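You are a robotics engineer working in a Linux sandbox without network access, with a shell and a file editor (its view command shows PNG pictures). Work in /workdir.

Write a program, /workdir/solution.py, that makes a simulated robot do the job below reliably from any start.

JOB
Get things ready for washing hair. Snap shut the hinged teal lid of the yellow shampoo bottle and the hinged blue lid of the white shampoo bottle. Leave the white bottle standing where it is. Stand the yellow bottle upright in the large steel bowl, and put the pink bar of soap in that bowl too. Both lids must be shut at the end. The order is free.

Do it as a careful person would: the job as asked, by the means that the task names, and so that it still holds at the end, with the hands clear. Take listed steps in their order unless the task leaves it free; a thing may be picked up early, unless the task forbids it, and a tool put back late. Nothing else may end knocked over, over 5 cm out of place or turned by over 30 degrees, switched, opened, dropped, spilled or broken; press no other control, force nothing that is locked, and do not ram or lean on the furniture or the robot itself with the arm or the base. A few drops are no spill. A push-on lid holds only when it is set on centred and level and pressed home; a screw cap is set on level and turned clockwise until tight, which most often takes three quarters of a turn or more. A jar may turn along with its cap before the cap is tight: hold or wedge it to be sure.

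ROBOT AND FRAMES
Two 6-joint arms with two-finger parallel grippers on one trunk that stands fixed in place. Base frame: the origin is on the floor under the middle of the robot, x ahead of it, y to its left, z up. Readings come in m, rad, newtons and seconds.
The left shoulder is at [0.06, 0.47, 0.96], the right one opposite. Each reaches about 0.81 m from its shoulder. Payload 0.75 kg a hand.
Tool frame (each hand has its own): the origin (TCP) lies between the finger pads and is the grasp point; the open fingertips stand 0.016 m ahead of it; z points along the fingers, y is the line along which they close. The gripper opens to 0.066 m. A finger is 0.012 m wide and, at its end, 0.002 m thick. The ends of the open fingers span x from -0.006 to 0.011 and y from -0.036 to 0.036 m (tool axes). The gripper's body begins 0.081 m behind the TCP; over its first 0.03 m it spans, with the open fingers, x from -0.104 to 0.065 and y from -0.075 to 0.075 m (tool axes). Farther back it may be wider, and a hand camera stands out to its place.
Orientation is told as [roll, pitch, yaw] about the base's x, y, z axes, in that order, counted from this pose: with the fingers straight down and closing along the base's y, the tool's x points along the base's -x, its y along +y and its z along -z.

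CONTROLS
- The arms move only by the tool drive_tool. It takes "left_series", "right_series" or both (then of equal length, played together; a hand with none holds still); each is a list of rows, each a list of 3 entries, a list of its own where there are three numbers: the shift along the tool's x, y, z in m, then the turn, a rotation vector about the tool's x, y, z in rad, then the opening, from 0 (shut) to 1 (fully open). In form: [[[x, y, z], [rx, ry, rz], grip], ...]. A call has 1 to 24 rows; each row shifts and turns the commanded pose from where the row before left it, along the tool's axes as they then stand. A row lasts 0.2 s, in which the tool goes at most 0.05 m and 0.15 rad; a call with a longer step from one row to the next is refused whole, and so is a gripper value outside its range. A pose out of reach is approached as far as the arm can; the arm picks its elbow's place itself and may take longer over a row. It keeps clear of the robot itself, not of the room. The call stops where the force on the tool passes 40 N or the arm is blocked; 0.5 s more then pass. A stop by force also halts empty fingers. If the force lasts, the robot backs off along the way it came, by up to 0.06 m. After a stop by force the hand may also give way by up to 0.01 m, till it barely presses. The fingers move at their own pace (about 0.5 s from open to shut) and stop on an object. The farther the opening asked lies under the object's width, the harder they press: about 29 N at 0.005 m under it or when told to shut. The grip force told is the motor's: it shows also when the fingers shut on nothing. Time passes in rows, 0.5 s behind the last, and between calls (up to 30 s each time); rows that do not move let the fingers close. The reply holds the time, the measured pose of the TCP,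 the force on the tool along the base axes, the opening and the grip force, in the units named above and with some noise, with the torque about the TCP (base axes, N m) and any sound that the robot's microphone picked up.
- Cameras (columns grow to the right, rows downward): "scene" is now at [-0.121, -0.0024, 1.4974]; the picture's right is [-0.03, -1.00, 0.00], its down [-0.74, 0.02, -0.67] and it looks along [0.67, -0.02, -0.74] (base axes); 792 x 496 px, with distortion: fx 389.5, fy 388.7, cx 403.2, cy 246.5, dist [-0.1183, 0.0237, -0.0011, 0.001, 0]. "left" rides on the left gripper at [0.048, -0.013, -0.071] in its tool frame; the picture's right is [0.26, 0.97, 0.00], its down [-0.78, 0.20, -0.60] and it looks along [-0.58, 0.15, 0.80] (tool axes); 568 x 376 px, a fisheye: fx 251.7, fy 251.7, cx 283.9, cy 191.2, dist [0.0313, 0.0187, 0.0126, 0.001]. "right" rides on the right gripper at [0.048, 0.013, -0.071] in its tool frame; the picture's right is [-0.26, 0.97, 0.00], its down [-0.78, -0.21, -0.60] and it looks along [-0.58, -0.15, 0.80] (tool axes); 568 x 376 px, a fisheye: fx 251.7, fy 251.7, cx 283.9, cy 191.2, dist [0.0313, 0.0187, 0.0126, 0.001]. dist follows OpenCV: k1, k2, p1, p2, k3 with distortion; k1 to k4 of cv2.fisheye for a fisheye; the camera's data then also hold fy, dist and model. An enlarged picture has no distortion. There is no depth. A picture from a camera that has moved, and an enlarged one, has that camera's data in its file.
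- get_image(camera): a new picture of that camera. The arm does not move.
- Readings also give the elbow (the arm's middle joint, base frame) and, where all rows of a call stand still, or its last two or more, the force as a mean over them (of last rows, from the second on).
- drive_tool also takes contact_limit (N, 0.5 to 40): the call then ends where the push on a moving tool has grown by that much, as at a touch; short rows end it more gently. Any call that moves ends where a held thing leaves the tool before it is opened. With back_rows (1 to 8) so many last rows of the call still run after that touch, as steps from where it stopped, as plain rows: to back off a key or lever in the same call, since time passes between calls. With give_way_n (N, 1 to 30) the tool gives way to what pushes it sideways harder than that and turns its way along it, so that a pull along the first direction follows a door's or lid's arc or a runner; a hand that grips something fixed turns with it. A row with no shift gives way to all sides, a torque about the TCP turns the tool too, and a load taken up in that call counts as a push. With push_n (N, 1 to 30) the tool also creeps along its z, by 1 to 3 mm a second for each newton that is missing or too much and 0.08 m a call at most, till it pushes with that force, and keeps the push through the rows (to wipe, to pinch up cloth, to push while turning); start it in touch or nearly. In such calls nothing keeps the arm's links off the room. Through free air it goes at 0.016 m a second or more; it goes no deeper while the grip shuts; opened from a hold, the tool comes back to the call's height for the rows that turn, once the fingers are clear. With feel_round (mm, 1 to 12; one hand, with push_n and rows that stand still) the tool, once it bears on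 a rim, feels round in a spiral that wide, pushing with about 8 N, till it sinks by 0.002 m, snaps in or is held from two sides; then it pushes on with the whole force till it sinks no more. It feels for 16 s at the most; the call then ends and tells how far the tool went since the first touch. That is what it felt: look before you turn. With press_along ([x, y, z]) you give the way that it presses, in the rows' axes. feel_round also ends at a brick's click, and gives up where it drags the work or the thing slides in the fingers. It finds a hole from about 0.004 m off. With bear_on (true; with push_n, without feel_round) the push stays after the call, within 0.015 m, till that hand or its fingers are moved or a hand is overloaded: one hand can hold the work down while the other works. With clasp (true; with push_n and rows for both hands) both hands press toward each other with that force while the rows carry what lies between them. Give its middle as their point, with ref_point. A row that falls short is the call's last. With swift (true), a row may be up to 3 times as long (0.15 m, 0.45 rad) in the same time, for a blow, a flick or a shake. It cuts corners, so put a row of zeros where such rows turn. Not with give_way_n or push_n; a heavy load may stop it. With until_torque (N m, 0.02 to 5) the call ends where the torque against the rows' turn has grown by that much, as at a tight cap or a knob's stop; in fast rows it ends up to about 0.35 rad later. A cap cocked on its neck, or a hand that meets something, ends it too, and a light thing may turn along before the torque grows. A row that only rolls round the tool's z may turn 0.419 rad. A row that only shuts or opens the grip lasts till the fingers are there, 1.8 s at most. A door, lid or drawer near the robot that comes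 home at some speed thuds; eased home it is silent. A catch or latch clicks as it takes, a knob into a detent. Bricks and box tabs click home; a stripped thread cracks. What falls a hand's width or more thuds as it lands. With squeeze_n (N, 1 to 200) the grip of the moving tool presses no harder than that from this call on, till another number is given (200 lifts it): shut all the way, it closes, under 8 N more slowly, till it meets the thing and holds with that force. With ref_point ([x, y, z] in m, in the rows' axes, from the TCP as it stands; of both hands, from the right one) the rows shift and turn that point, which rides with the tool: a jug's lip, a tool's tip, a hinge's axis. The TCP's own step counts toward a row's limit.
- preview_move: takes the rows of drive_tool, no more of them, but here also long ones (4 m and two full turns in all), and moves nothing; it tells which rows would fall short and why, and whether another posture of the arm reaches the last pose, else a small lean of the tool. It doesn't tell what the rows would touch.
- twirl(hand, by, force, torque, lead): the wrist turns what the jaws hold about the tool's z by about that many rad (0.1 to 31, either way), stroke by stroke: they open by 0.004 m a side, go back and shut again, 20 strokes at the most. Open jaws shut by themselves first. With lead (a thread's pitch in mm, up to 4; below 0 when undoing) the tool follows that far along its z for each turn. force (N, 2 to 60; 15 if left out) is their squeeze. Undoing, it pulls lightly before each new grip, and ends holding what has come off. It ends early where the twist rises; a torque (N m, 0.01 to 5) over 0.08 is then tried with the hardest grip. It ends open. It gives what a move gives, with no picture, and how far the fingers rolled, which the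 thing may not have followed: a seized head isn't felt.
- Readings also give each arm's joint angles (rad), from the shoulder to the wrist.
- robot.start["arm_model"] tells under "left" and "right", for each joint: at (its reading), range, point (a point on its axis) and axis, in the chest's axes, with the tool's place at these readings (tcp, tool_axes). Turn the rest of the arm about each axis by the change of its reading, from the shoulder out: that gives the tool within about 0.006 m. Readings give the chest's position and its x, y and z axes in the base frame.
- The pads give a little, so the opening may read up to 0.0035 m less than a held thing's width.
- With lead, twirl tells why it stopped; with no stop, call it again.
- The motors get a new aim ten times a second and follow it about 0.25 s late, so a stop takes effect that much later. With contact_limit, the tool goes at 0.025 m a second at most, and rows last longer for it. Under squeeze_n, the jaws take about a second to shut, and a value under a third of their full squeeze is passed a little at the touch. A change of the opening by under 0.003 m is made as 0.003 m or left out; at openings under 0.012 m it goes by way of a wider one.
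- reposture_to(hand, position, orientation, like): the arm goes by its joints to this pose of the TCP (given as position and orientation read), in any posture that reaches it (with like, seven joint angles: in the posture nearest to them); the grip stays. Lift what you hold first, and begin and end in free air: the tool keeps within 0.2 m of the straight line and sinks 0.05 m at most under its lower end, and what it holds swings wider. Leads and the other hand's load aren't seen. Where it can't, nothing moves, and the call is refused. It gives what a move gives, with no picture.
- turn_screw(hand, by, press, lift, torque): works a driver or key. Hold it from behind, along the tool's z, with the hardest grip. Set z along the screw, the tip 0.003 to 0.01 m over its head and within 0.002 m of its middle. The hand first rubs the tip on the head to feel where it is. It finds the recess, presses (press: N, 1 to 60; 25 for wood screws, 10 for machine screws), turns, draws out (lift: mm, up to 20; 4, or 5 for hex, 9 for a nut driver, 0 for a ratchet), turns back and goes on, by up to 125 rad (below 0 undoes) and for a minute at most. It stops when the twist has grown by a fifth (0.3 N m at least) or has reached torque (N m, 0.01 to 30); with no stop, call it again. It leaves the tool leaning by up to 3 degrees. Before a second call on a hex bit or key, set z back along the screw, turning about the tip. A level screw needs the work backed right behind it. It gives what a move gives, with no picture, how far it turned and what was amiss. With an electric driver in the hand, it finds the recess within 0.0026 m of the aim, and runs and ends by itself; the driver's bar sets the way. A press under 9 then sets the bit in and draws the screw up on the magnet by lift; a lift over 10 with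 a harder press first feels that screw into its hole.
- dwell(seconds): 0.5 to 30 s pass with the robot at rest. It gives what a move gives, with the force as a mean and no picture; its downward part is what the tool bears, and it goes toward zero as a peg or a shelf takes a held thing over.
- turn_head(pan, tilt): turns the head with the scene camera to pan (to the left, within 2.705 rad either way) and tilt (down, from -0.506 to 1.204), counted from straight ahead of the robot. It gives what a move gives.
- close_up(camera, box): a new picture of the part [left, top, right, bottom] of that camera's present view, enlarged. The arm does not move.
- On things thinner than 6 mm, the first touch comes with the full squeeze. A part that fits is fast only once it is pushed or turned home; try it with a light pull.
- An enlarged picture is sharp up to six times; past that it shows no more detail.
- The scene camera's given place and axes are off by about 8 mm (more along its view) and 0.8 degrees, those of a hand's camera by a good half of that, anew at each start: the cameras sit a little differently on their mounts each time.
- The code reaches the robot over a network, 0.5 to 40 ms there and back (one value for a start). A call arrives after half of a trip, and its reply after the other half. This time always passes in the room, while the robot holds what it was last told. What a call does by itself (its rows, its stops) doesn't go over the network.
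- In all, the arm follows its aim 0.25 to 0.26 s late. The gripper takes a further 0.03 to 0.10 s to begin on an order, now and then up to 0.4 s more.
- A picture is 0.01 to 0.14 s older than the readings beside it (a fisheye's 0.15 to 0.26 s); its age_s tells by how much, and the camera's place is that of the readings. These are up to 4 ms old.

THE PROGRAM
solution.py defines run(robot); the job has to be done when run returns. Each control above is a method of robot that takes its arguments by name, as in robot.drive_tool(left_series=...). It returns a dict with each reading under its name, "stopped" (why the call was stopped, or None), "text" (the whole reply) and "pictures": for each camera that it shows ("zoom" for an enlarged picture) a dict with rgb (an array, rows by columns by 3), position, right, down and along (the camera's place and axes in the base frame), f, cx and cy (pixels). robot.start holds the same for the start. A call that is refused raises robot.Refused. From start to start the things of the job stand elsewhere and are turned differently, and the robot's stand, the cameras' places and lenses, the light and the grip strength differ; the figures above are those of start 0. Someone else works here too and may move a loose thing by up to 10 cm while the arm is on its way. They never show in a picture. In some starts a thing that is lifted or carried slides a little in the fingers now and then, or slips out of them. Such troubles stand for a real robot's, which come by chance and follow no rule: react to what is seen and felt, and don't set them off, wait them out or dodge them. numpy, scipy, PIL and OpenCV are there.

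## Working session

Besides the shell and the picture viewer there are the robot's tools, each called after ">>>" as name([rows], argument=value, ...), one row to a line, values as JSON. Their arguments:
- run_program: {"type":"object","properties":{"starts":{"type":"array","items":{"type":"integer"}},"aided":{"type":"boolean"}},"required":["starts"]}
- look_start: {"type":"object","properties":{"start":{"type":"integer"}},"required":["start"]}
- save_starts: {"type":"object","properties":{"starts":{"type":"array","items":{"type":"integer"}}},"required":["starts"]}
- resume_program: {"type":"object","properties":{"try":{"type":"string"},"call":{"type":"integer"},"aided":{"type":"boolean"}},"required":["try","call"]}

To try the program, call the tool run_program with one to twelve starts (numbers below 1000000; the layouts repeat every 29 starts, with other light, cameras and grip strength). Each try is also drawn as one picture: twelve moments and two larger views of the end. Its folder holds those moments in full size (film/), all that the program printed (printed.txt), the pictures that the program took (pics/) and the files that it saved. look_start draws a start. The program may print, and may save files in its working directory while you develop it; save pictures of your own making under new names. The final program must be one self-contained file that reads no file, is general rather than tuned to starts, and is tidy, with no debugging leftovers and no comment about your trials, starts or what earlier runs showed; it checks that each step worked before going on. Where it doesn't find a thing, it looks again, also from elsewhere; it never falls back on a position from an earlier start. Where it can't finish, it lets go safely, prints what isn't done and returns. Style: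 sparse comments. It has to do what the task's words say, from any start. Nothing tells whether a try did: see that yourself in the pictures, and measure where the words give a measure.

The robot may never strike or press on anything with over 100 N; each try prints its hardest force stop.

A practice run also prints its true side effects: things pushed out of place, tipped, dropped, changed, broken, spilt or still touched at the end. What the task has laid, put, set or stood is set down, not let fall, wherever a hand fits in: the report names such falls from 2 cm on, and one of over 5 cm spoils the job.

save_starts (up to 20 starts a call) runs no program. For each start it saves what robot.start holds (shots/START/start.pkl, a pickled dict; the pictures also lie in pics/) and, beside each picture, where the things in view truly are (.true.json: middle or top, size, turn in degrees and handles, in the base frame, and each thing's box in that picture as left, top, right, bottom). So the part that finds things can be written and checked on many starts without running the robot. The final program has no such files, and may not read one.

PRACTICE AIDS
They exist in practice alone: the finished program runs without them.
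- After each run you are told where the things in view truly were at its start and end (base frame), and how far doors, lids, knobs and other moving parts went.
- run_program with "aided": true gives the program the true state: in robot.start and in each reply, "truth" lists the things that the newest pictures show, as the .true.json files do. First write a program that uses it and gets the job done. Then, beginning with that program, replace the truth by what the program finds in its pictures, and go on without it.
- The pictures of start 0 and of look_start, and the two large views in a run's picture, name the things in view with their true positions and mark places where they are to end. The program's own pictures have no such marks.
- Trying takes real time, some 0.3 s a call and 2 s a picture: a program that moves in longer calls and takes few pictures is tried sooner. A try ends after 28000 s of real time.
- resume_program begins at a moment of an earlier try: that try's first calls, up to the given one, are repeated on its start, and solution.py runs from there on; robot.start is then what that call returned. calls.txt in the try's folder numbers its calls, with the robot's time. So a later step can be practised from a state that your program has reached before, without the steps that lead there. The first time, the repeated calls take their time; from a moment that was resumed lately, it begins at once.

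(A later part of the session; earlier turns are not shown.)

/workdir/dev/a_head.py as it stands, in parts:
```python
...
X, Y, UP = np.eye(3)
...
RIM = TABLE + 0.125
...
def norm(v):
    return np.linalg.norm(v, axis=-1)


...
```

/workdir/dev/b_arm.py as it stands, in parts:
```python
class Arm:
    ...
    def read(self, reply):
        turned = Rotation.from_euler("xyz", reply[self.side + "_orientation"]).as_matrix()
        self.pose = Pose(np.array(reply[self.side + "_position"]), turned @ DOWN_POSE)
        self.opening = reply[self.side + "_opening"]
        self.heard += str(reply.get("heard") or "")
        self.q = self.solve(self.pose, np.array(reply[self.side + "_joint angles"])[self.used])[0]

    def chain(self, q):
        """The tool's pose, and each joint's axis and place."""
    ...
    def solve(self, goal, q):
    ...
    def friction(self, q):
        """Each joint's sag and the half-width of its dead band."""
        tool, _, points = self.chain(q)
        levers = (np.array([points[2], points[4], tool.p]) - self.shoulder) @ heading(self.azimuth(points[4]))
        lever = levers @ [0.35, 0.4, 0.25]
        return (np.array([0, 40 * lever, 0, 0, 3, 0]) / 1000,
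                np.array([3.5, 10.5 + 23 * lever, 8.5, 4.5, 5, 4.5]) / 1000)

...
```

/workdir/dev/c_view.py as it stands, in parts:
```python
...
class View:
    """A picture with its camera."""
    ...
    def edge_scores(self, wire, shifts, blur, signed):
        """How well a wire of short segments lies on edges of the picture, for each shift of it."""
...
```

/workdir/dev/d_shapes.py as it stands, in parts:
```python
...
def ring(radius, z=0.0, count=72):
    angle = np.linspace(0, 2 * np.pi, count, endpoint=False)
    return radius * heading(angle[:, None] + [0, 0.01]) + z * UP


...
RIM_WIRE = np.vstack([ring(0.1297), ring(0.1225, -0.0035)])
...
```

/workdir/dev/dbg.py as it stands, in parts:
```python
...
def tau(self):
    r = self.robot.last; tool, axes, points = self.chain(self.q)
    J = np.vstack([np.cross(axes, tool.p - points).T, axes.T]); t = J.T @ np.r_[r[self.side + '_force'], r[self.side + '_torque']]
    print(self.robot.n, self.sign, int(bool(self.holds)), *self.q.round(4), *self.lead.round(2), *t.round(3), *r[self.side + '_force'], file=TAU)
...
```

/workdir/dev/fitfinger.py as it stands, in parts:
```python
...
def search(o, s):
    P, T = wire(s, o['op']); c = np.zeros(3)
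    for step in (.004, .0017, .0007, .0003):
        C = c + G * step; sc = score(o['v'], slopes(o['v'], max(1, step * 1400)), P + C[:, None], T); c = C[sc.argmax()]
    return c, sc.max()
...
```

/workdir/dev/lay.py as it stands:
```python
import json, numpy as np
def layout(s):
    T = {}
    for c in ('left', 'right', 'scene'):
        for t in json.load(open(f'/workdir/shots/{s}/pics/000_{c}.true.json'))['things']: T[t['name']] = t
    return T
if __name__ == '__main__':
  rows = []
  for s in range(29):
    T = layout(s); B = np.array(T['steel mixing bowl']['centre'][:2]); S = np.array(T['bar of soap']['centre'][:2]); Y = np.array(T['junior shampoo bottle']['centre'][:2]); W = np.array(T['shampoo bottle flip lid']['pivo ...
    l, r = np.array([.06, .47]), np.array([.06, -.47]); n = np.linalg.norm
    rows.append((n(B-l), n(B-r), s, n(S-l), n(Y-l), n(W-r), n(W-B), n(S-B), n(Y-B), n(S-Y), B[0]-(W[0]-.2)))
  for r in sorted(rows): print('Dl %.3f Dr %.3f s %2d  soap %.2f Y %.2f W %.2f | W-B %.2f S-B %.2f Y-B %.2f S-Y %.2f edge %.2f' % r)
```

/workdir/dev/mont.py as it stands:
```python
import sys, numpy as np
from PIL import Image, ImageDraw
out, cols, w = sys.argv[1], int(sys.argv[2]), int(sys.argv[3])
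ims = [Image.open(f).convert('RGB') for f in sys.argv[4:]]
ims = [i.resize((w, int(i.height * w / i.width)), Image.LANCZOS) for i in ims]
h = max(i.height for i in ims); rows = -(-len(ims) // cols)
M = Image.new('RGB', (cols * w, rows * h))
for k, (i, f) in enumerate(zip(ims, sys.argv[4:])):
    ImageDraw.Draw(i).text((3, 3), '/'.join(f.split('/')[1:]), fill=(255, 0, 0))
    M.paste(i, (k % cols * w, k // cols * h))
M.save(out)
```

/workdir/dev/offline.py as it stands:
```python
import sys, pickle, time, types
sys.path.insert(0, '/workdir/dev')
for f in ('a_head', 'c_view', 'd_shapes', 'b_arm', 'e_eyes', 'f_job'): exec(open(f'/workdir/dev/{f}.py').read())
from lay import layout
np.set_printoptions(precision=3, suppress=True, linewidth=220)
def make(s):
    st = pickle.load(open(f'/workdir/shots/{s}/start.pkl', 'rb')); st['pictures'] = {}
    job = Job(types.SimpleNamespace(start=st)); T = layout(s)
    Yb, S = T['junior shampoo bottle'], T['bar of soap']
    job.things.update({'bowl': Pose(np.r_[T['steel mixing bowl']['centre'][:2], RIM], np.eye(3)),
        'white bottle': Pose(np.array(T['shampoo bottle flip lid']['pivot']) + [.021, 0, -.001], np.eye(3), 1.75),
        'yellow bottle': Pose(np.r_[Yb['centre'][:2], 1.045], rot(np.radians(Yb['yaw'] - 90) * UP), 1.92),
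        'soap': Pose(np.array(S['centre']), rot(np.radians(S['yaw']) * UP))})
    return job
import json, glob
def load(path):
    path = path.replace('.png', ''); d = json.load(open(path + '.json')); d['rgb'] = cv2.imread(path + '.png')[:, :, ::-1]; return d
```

```bash
cd /workdir; cat > dev/an_tau.py <<'EOF'
import numpy as np, glob, sys
np.set_printoptions(precision=2, suppress=True, linewidth=200)
for f in sorted(glob.glob(f'/workdir/runs/{sys.argv[1]}_*/tau.txt')):
    D = np.loadtxt(f, ndmin=2)
    if len(D) < 10: continue
    for sg in (1, -1):
        d = D[D[:, 1] == sg]; lead, t = d[:, 9:15], d[:, 15:21]
        print(f.split('/')[-2], sg, len(d), 'med', np.median(-t * lead, 0), 'p90', np.percentile(np.abs(t), 90, 0), 'Fmax', np.linalg.norm(d[:, 21:], axis=1).max().round())
EOF
python dev/an_tau.py 020; ls runs/020_start24/pics | head -12 | tr '\n' ' '
```

```text
020_start12 1 38 med [ 0.17  1.19  3.42 -0.03 -0.76  0.01] p90 [3.99 3.5  6.05 1.33 4.99 0.09] Fmax 36.0
020_start12 -1 12 med [ 0.1  -0.    3.79  0.01  0.3  -0.  ] p90 [0.65 3.48 6.38 0.71 4.7  0.06] Fmax 28.0
020_start18 1 33 med [ 0.32 -0.13  3.79 -0.08 -0.37 -0.01] p90 [2.87 4.42 7.29 1.33 5.08 0.08] Fmax 39.0
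020_start18 -1 23 med [ 0.19  0.54  4.   -0.03 -0.36 -0.  ] p90 [1.6  4.75 6.22 0.57 4.92 0.09] Fmax 32.0
020_start2 1 33 med [ 0.45  1.79  2.97 -0.11 -0.27  0.01] p90 [3.56 4.45 5.61 0.99 4.31 0.1 ] Fmax 33.0
020_start2 -1 23 med [ 0.23  1.18  3.68 -0.12 -0.46 -0.03] p90 [0.92 3.51 6.45 0.8  3.67 0.08] Fmax 24.0
020_start20 1 33 med [ 0.24  1.41  3.12 -0.13 -0.36  0.  ] p90 [2.89 4.2  5.14 1.32 3.28 0.07] Fmax 38.0
020_start20 -1 12 med [ 0.45  0.91  3.51 -0.32 -0.45 -0.02] p90 [0.88 3.   5.11 1.12 2.79 0.06] Fmax 19.0
020_start23 1 35 med [ 0.16  1.61  3.37 -0.1  -0.43  0.01] p90 [3.32 4.03 5.91 1.25 4.75 0.06] Fmax 33.0
020_start23 -1 16 med [ 0.26  0.67  2.88 -0.04  0.07  0.02] p90 [0.84 2.65 5.95 0.61 4.35 0.1 ] Fmax 24.0
020_start28 1 31 med [ 0.08  1.67  3.32 -0.08 -0.27 -0.03] p90 [1.33 4.71 5.94 0.3  4.4  0.09] Fmax 29.0
020_start28 -1 21 med [ 0.15  1.38  3.31 -0.23 -0.54 -0.01] p90 [1.   3.33 6.63 0.68 4.67 0.07] Fmax 32.0
020_start9 1 37 med [ 0.22  0.88  3.54 -0.07  0.22 -0.02] p90 [1.93 4.71 6.98 0.95 4.81 0.08] Fmax 37.0
020_start9 -1 12 med [ 0.27 -0.24  4.08 -0.21 -0.52 -0.01] p90 [0.91 3.78 6.52 0.67 4.91 0.08] Fmax 28.0
000_left.json 000_left.png 000_right.json 000_right.png 000_scene.json 000_scene.png 005_scene.json 005_scene.png 006_zoom.json 006_zoom.png 007_zoom.json 007_zoom.png 
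```

```bash
cd /workdir; cat > dev/an_tau.py <<'EOF'
exec(open('/workdir/dev/offline.py').read())
job = make(0)
def mats(arm, q):
    tool, axes, points = arm.chain(q)
    Jv = np.cross(axes, tool.p - points).T; J = np.vstack([Jv, axes.T])
    out = [np.linalg.inv(J.T)[:3], np.linalg.pinv(Jv.T), np.c_[np.linalg.inv(np.cross(axes[:3], points[4] - points[:3])), np.zeros((3, 3))]]
    for l in (1e-3, 1e-2): out.append(np.linalg.solve(J @ J.T + l * np.eye(6), J)[:3])
    return out
for f in sorted(glob.glob(f'/workdir/runs/{sys.argv[1]}_*/tau.txt')):
    D = np.loadtxt(f, ndmin=2)
    if len(D) < 10: continue
    d = D[D[:, 1] == 1]; F = d[:, 21:].ravel(); res = []
    for m in range(5):
        A = []
        for r in d:
            q, lead = r[3:9], r[9:15]; M = mats(job.left, q)[m]; band = job.left.friction(q)[1]
            A.append(np.c_[M * (lead * band * 100), M[:, 1] * job.left.friction(q)[0][1] * 100])
        A = np.vstack(A); x = np.linalg.lstsq(A, F, rcond=None)[0]; res.append((np.std(F - A @ x), x))
    print(f.split('/')[-2], [round(r[0], 1) for r in res], min(res, key=lambda r: r[0])[1], res[0][1])
EOF
python dev/an_tau.py 020;  awk '/> take_bottle/{f=1} f' runs/020_start28/log.txt | sed 's/err.*d F/F/; s/dq.*op/op/' | cut -c1-190 | head -20; grep -B5 "TROUBLE" runs/020_start28/log.txt | cut -c1-200 | head -7; p=runs/020_start24/pics; python dev/mont.py m.png 2 780 $p/005_scene.png $p/006_zoom.png
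```

```text
020_start12 [np.float64(6.4), np.float64(7.0), np.float64(6.5), np.float64(6.1), np.float64(5.8)] [-0.029 -2.288 -3.088 -2.594 -0.468 -0.421  0.498] [ 0.17  -1.449 -1.223 -0.506 -0.031 -0.876  0.548]
020_start18 [np.float64(2.1), np.float64(4.7), np.float64(2.5), np.float64(2.1), np.float64(3.9)] [-1.064 -1.357 -2.419 -1.77  -1.191  0.642  0.4  ] [-1.171 -1.225 -2.188 -1.678 -0.785  0.731  0.455]
020_start2 [np.float64(3.6), np.float64(4.2), np.float64(3.6), np.float64(3.2), np.float64(2.7)] [-0.871 -1.828 -3.7   -0.212 -0.692  0.08   0.536] [-1.003 -1.075 -1.878 -0.39  -0.112  0.019  0.62 ]
020_start20 [np.float64(5.0), np.float64(5.0), np.float64(5.1), np.float64(4.7), np.float64(4.5)] [-0.308 -1.926 -3.231 -1.14  -0.391 -0.426  0.391] [-0.26  -1.233 -1.564 -0.234  0.19  -0.663  0.548]
020_start23 [np.float64(3.8), np.float64(4.8), np.float64(3.9), np.float64(3.6), np.float64(3.5)] [-0.388 -1.855 -3.595 -0.6   -1.953 -0.248  0.672] [-0.205 -1.089 -1.817 -0.865 -0.656 -0.291  0.752]
020_start28 [np.float64(3.0), np.float64(3.8), np.float64(3.3), np.float64(2.7), np.float64(2.3)] [-0.126 -1.765 -3.443 -1.643 -1.263  0.009  0.558] [-0.207 -1.142 -1.773 -0.012 -1.478 -0.035  0.302]
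020_start9 [np.float64(3.7), np.float64(4.8), np.float64(3.7), np.float64(3.5), np.float64(4.4)] [-0.671 -1.452 -1.946 -0.278 -0.194 -0.269  0.049] [-0.565 -1.282 -1.705 -0.14  -0.115 -0.402  0.126]
> take_bottle
> plan_bottle
< plan_bottle 2.4s Pose(p=([0.001, 0. , 0.001]), R=([[-0.342, -0.018, 0.94 ], [-0.006, 1. , 0.017], [-0.94 , 0. , -0.342]]), lid=0.0)
  #121 l t=164.6 to [0.536 0.308 1.079] F [ 2. -1.  8.] q [ 2.04 -0.02 -0.04  0.03] op 0.066 
  fit38 yellow bottle q=0.93 p [0.612 0.285 1.044] yaw -21 up [-0.9 -4.3] lid 4 moved [10.2 -1.3 -8.5] | err [ 0.2 -3.  -1.1] -0.4d lid -0.0 0.2s
  #123 l t=166.5 to [0.586 0.294 1.055] F [-13.   5.  -1.] q [ 1.88 -0.35 -0.1   0.33] op 0.066 
  fit39 yellow bottle q=0.88 p [0.611 0.286 1.044] yaw -24 up [-1.5 -4.2] lid 7 moved [-0.8  1.3  0.1] | err [-0.5 -1.7 -1. ] -3.3d lid -0.0 0.1s
  #125 l t=167.8 to [0.612 0.286 1.045] F [-14.   4.   2.] q [ 1.79 -0.86 -0.13  0.81] op 0.066 
> grasp yellow bottle
  #126 grip 0.0 0.0394 32.2 y[0.612, 0.288, 0.947] y70 t0
  #127 l t=170.6 to [0.612 0.286 1.065] F [ 4.  2. -6.] q [ 1.76 -1.3  -0.1   1.26] op 0.0394 y[0.612, 0.292, 0.956] y70 t1
  fit40 yellow bottle q=0.91 p [0.613 0.29  1.054] yaw -25 up [-0.9 -5. ] lid 7 moved [0.4 0.1 0.4] | err [-0.6 -0.9  0.2] -4.8d lid -0.0 0.0s
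  #129 l t=172.8 to [0.612 0.286 1.19 ] F [  0.   1. -13.] q [ 1.42 -2.87 -0.41  2.85] op 0.0392 y[0.608, 0.288, 1.09] y69 t1
> stand_bottle
< stand_bottle TROUBLE the left arm cannot reach there
< take_bottle TROUBLE the left arm cannot reach there
> take_stock
  survey: missing [] score 0.61 shift [-0.001 -0.02  -0.006] bowl err [-1. -2.] 
> stand_bottle
< stand_bottle TROUBLE the left arm cannot reach there
  fit20 soap q=1.00 p [0.553 0.172 0.87 ] yaw 36 up [ 5.4 -1.1] lid 0 moved [ 1.1 -1.5 -7.1] | err [39.3 12.   5.3] -2.5d lid 0 0.0s
  #68 l t=79.5 to [0.559 0.176 0.905] err [-2.6  3.5 -4.1] 1.2d F [ 21. -19.  -1.] q [ 1.   -0.53  1.29  1.44] dq 0.02 op 0.0656 s[0.485, 0.152, 0.865] y-142 t0
  #69 l t=80.6 to [0.559 0.176 0.905] err [ 1.4 -1.8  4.9] 0.9d F [-6.  4. -7.] q [ 0.97 -0.52  1.29  1.45] dq 0.01 op 0.0656 
  #70 l t=81.7 to [0.559 0.176 0.905] err [-0.9  2.4 -4.1] 0.4d F [ 20. -19.  -1.] q [ 1.01 -0.53  1.27  1.45] dq 0.02 op 0.0656 
  fit21 soap q=0.21 p [0.54  0.177 0.918] yaw 40 up [8.6 1.7] lid 0 moved [-13.4   5.5  47.8] | err [54.9 25.4 53.1] 2.2d lid 0 0.0s
< take_soap TROUBLE the left hand does not see the soap
--
```

View /workdir/m.png

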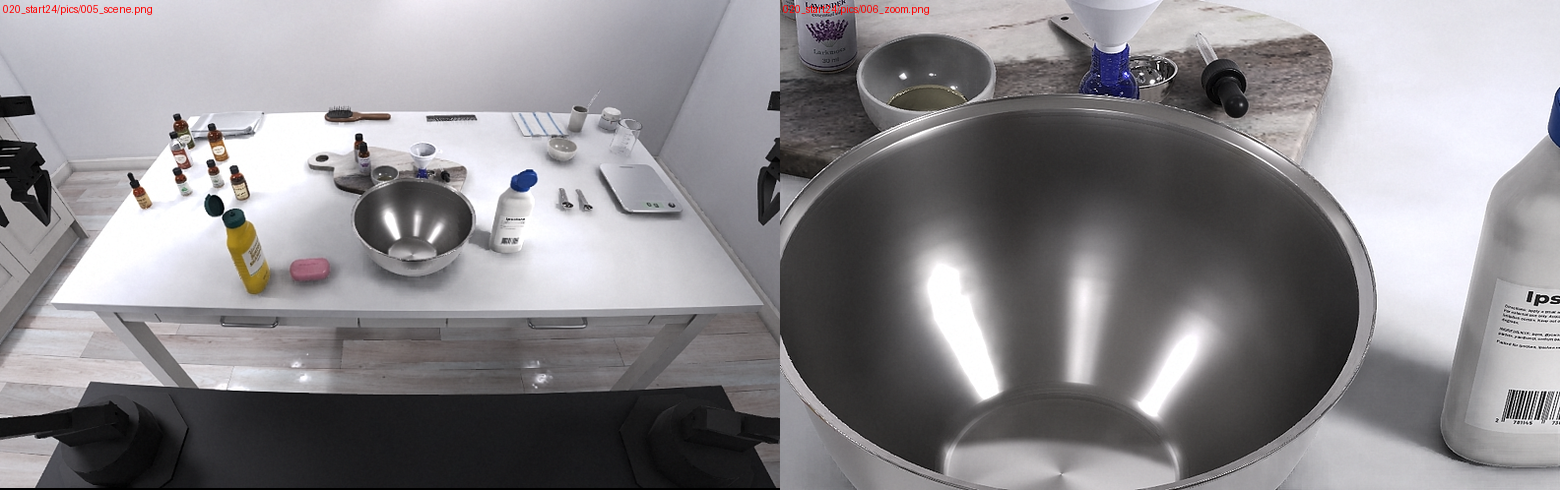

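```bash
cd /workdir; for f in runs/018_*/log.txt runs/020_*/log.txt; do echo "$(basename $(dirname $f)): $(awk '/> press /{n=0} /nudge/{n++} /!!.*click/{gsub(/[\[\],]/,""); l=sqrt($6*$6+$7*$7+$8*$8); r=sqrt($9*$9+$10*$10+$11*$11); printf "n%d L(%.0f z%.0f) R(%.0f z%.0f) | ", n+1, l,$8, r,$11}' $f)"; done
cat > dev/t_bowl.py <<'EOF'
exec(open('/workdir/dev/offline.py').read())
files = sorted(glob.glob('/workdir/shots/*/pics/000_scene.png')) + sorted(glob.glob('/workdir/runs/0[12][890]_*/pics/005_scene.png'))
import re
for f in files:
    s = int(re.search(r'(?:shots/|start)(\d+)', f).group(1)); c = np.array(layout(s % 29)['steel mixing bowl']['centre'])
    view = View(load(f)); t0 = time.time(); out = []
    places = np.array(list(product(np.arange(0.25, 0.8, 0.005), np.arange(-0.45, 0.45, 0.005), [RIM])))
    for blur, wire, dz in ((1.2, ring(0.126), [0]), (1.2, ring(0.126), [-.012, 0, .012]), (0.8, RIM_WIRE, [-.012, 0, .012]), (2, ring(0.126), [-.01, .01])):
        sc = np.max([view.edge_scores(wire, places + z * UP, blur, False) for z in dz], 0); d = norm((places - c)[:, :2])
        good = d < max(.012, 0) + 0.025; i = np.where(good)[0][sc[good].argmax()]; far = norm(places - places[i]) > .02
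        out.append(f'{sc[i]:.2f}/{sc[far].max():.2f} d{d[i]*1e3:2.0f}')
    print(f.split('/')[3][-8:], out, '%.1f' % (time.time() - t0))
EOF
python dev/t_bowl.py
```

```text
018_start1: n4 L(5 z2) R(26 z19) | n8 L(30 z22) R(4 z2) | 
018_start2: n6 L(2 z-1) R(28 z25) | 
018_start3: n5 L(3 z1) R(28 z22) | n2 L(25 z17) R(4 z2) | 
018_start4: n9 L(3 z2) R(38 z31) | n7 L(22 z12) R(4 z2) | 
018_start5: n3 L(4 z2) R(21 z19) | n5 L(22 z12) R(3 z1) | 
018_start6: n2 L(4 z2) R(18 z13) | n7 L(23 z18) R(4 z1) | 
020_start12: n3 L(4 z1) R(25 z19) | n5 L(20 z15) R(3 z1) | 
020_start18: n9 L(4 z3) R(27 z21) | n2 L(22 z14) R(5 z2) | 
020_start2: n6 L(3 z-0) R(29 z26) | n5 L(20 z14) R(4 z2) | 
020_start20: n3 L(3 z2) R(23 z20) | n7 L(24 z23) R(3 z1) | 
020_start23: n1 L(4 z2) R(22 z15) | n3 L(17 z10) R(3 z2) | 
020_start24: 
020_start28: n9 L(2 z1) R(33 z28) | n3 L(24 z16) R(5 z2) | 
020_start9: n8 L(4 z2) R(28 z24) | n9 L(28 z23) R(3 z2) | 
0 ['0.89/0.56 d19', '0.94/0.86 d12', '0.81/0.65 d19', '0.96/0.88 d15'] 3.4
1 ['0.82/0.52 d13', '0.85/0.80 d11', '0.78/0.62 d15', '0.87/0.83 d18'] 3.2
10 ['0.88/0.60 d11', '0.96/0.81 d19', '0.83/0.67 d 8', '0.98/0.85 d16'] 3.2
11 ['0.89/0.60 d16', '0.90/0.82 d30', '0.74/0.70 d11', '0.92/0.85 d27'] 3.1
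12 ['0.98/0.70 d17', '0.98/0.83 d17', '0.82/0.81 d13', '0.98/0.97 d26'] 3.1
13 ['0.87/0.53 d 7', '0.93/0.83 d 6', '0.75/0.58 d 4', '0.98/0.80 d 6'] 3.2
14 ['0.81/0.63 d 5', '0.89/0.77 d20', '0.73/0.59 d10', '0.92/0.77 d15'] 3.3
15 ['0.86/0.71 d 0', '0.88/0.84 d15', '0.74/0.66 d 7', '0.91/0.79 d 5'] 3.1
16 ['0.94/0.55 d 6', '0.96/0.85 d16', '0.80/0.62 d11', '0.97/0.92 d16'] 3.0
17 ['0.75/0.55 d11', '0.89/0.75 d18', '0.72/0.65 d 7', '0.89/0.76 d14'] 2.9
18 ['0.66/0.54 d27', '0.76/0.66 d 7', '0.66/0.50 d12', '0.80/0.64 d12'] 3.0
19 ['0.81/0.55 d17', '0.90/0.75 d12', '0.77/0.61 d12', '0.92/0.85 d13'] 3.2
2 ['0.85/0.62 d 3', '0.98/0.87 d18', '0.80/0.61 d 8', '0.98/0.84 d13'] 3.2
20 ['0.76/0.58 d 8', '0.78/0.64 d 4', '0.73/0.53 d 4', '0.85/0.69 d 8'] 3.1
21 ['0.77/0.57 d20', '0.90/0.75 d21', '0.73/0.60 d15', '0.88/0.74 d20'] 3.2
22 ['0.81/0.54 d 6', '0.85/0.71 d 9', '0.75/0.54 d 4', '0.87/0.77 d 4'] 3.5
23 ['0.87/0.57 d 3', '0.93/0.81 d13', '0.83/0.65 d18', '0.98/0.76 d 8'] 3.4
24 ['0.56/0.56 d25', '0.76/0.60 d16', '0.59/0.44 d16', '0.81/0.65 d21'] 3.2
25 ['0.92/0.61 d21', '0.94/0.83 d31', '0.74/0.69 d10', '0.96/0.94 d25'] 3.3
26 ['0.96/0.59 d10', '0.98/0.79 d19', '0.76/0.62 d15', '0.99/0.87 d19'] 3.1
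27 ['0.79/0.53 d 6', '0.93/0.77 d 6', '0.79/0.59 d10', '0.96/0.81 d 3'] 3.6
28 ['0.87/0.65 d20', '0.89/0.78 d28', '0.75/0.69 d20', '0.89/0.78 d24'] 3.3
3 ['0.84/0.58 d17', '0.94/0.76 d10', '0.81/0.66 d10', '0.97/0.82 d11'] 3.4
4 ['0.88/0.64 d12', '0.88/0.75 d12', '0.75/0.60 d 2', '0.93/0.84 d21'] 3.7
5 ['0.80/0.49 d14', '0.91/0.71 d22', '0.72/0.50 d18', '0.94/0.80 d22'] 3.6
6 ['0.74/0.55 d10', '0.86/0.72 d 5', '0.77/0.57 d 1', '0.90/0.72 d 1'] 3.3
7 ['0.96/0.67 d12', '0.96/0.78 d12', '0.76/0.68 d 4', '0.95/0.93 d21'] 3.4
8 ['0.76/0.59 d14', '0.76/0.69 d14', '0.69/0.57 d14', '0.79/0.75 d21'] 3.3
9 ['0.91/0.57 d14', '0.95/0.83 d28', '0.79/0.65 d20', '0.98/0.82 d23'] 3.1
8_start2 ['0.83/0.62 d 3', '0.97/0.86 d18', '0.78/0.60 d 8', '0.98/0.83 d13'] 3.1
8_start3 ['0.86/0.57 d16', '0.94/0.78 d15', '0.78/0.63 d16', '0.95/0.80 d16'] 3.0
8_start4 ['0.87/0.61 d12', '0.87/0.72 d12', '0.75/0.57 d 2', '0.91/0.80 d21'] 3.2
8_start5 ['0.87/0.51 d 7', '0.92/0.68 d16', '0.76/0.49 d11', '0.95/0.80 d16'] 3.2
8_start6 ['0.77/0.54 d12', '0.82/0.70 d 5', '0.74/0.54 d 1', '0.89/0.77 d 1'] 3.2
9_start2 ['0.83/0.62 d 3', '0.97/0.86 d18', '0.78/0.61 d 8', '0.98/0.83 d13'] 2.9
_start12 ['0.97/0.70 d17', '0.97/0.84 d17', '0.83/0.77 d13', '0.99/0.97 d26'] 3.1
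_start18 ['0.66/0.53 d27', '0.75/0.54 d14', '0.62/0.51 d 7', '0.77/0.63 d12'] 3.0
0_start2 ['0.83/0.62 d 3', '0.97/0.86 d18', '0.78/0.61 d 8', '0.98/0.83 d13'] 3.0
_start23 ['0.85/0.57 d 3', '0.89/0.73 d 8', '0.78/0.60 d13', '0.92/0.82 d 8'] 3.1
_start24 ['0.49/0.58 d25', '0.71/0.58 d23', '0.58/0.45 d16', '0.79/0.63 d21'] 3.0
_start28 ['0.75/0.56 d21', '0.82/0.80 d28', '0.69/0.61 d21', '0.84/0.75 d21'] 3.2
0_start9 ['0.87/0.55 d18', '0.88/0.76 d28', '0.75/0.65 d18', '0.95/0.85 d28'] 3.2
```

```bash
cd /workdir; for f in runs/018_*/log.txt runs/020_*/log.txt; do echo "$(basename $(dirname $f)): $(tail -3 $f | grep -v "^>" | sed 's/moved.*| err/err/; s/shift.*//' | tr '\n' ' ' | cut -c1-260)"; done | grep -v "start24\|18_start2\|18_start4\|start28" | sed 's/fit[0-9]* //g; s/p \[[^]]*\]//g; s/  */ /g'; grep -h "lay_soap" -A12 runs/020_*/log.txt | grep -B1 "grip 1.0" | sed 's/err.*d F/F/; s/dq.*op/op/' | grep -v "^--" | cut -c1-140
```

```text
018_start1: soap q=0.44 yaw 47 u lid 0 err [ 5.3 -3.5 4.7] -0.1d lid 0 0.0s soap q=0.38 yaw 5 u lid 0 err [ -8.2 -30.1 -4.4] -42.1d lid 0 0.1s survey: missing ['soap'] score 
018_start3: soap q=0.25 yaw -146 u lid 0 err [-15.1 10.1 -3.5] -83.1d lid 0 0.0s soap q=0.46 yaw -21 u lid 0 err [-18.7 40.1 -3.1] 41.7d lid 0 0.1s survey: missing ['soap'] score 
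018_start5: soap q=0.33 yaw 80 u lid 0 err [-30.8 12.6 6.2] 27.4d lid 0 0.0s soap q=0.47 yaw 62 u lid 0 err [ 5.1 113.9 -2.7] 8.6d lid 0 0.1s survey: missing ['soap'] score 
018_start6: yellow bottle q=0.90 yaw -137 u lid 3 err [1.4 0.6 2.8] 1.1d lid -0.0 0.0s soap q=0.67 yaw 63 u lid 0 err [20.4 4.1 5.8] -79.3d lid 0 0.0s survey: missing [] score 0.7
020_start12: soap q=0.65 yaw 44 u lid 0 err [19.1 0.9 5.7] -70.3d lid 0 0.0s soap q=0.65 yaw 48 u lid 0 err [27.3 -0.1 -2.5] -65.7d lid 0 0.1s survey: missing [] score 0.59 
020_start18: soap q=0.37 yaw 7 u lid 0 err [-12.6 -26. -3.2] -41.2d lid 0 0.0s soap q=0.37 yaw 6 u lid 0 err [-10.6 -25.9 -3.9] -41.6d lid 0 0.1s survey: missing ['soap'] score
020_start2: soap q=0.57 yaw 120 u lid 0 err [-6.9 32.3 -1.2] 7.0d lid 0 0.0s soap q=0.38 yaw 148 u lid 0 err [-8.5 43.2 -2. ] 35.4d lid 0 0.1s survey: missing ['soap'] score 0.79 
020_start20: soap q=0.81 yaw 109 u lid 0 err [11. -1.3 -5.1] -5.1d lid 0 0.0s soap q=0.76 yaw 122 u lid 0 err [ 1.8 -1. -2.4] 8.1d lid 0 0.1s survey: missing [] score 0.81 
020_start23: soap q=0.71 yaw -67 u lid 0 err [-3.5 1.4 2.3] 6.4d lid 0 0.0s soap q=0.71 yaw 113 u lid 0 err [ 0.8 1.3 -1.6] 6.4d lid 0 0.1s survey: missing [] score 0.79 
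020_start9: yellow bottle q=0.86 yaw 33 u lid 3 err [ 4.1 -1. -2.6] -6.3d lid -0.0 0.2s soap q=1.00 yaw -40 u lid 0 err [-7. 1.3 8.5] -1.6d lid 0 0.0s survey: missing [] scor
> release
  #81 grip 1.0 0.0659 0.1 s[0.45, -0.047, 0.869] y126 t0
> release
  #104 grip 1.0 0.0657 0.1 s[0.615, -0.009, 0.869] y31 t180
> release
  #79 grip 1.0 0.0658 0.0 s[0.427, -0.068, 0.869] y-54 t0
> release
  #81 grip 1.0 0.0659 0.0 s[0.352, -0.128, 0.869] y-65 t0
> release
  #78 grip 1.0 0.0659 0.0 s[0.463, -0.008, 0.869] y133 t0
> release
  #110 grip 1.0 0.066 0.0 s[0.568, -0.062, 0.869] y-144 t180
> release
  #88 grip 1.0 0.0658 0.0 s[0.536, -0.041, 0.869] y136 t0
```

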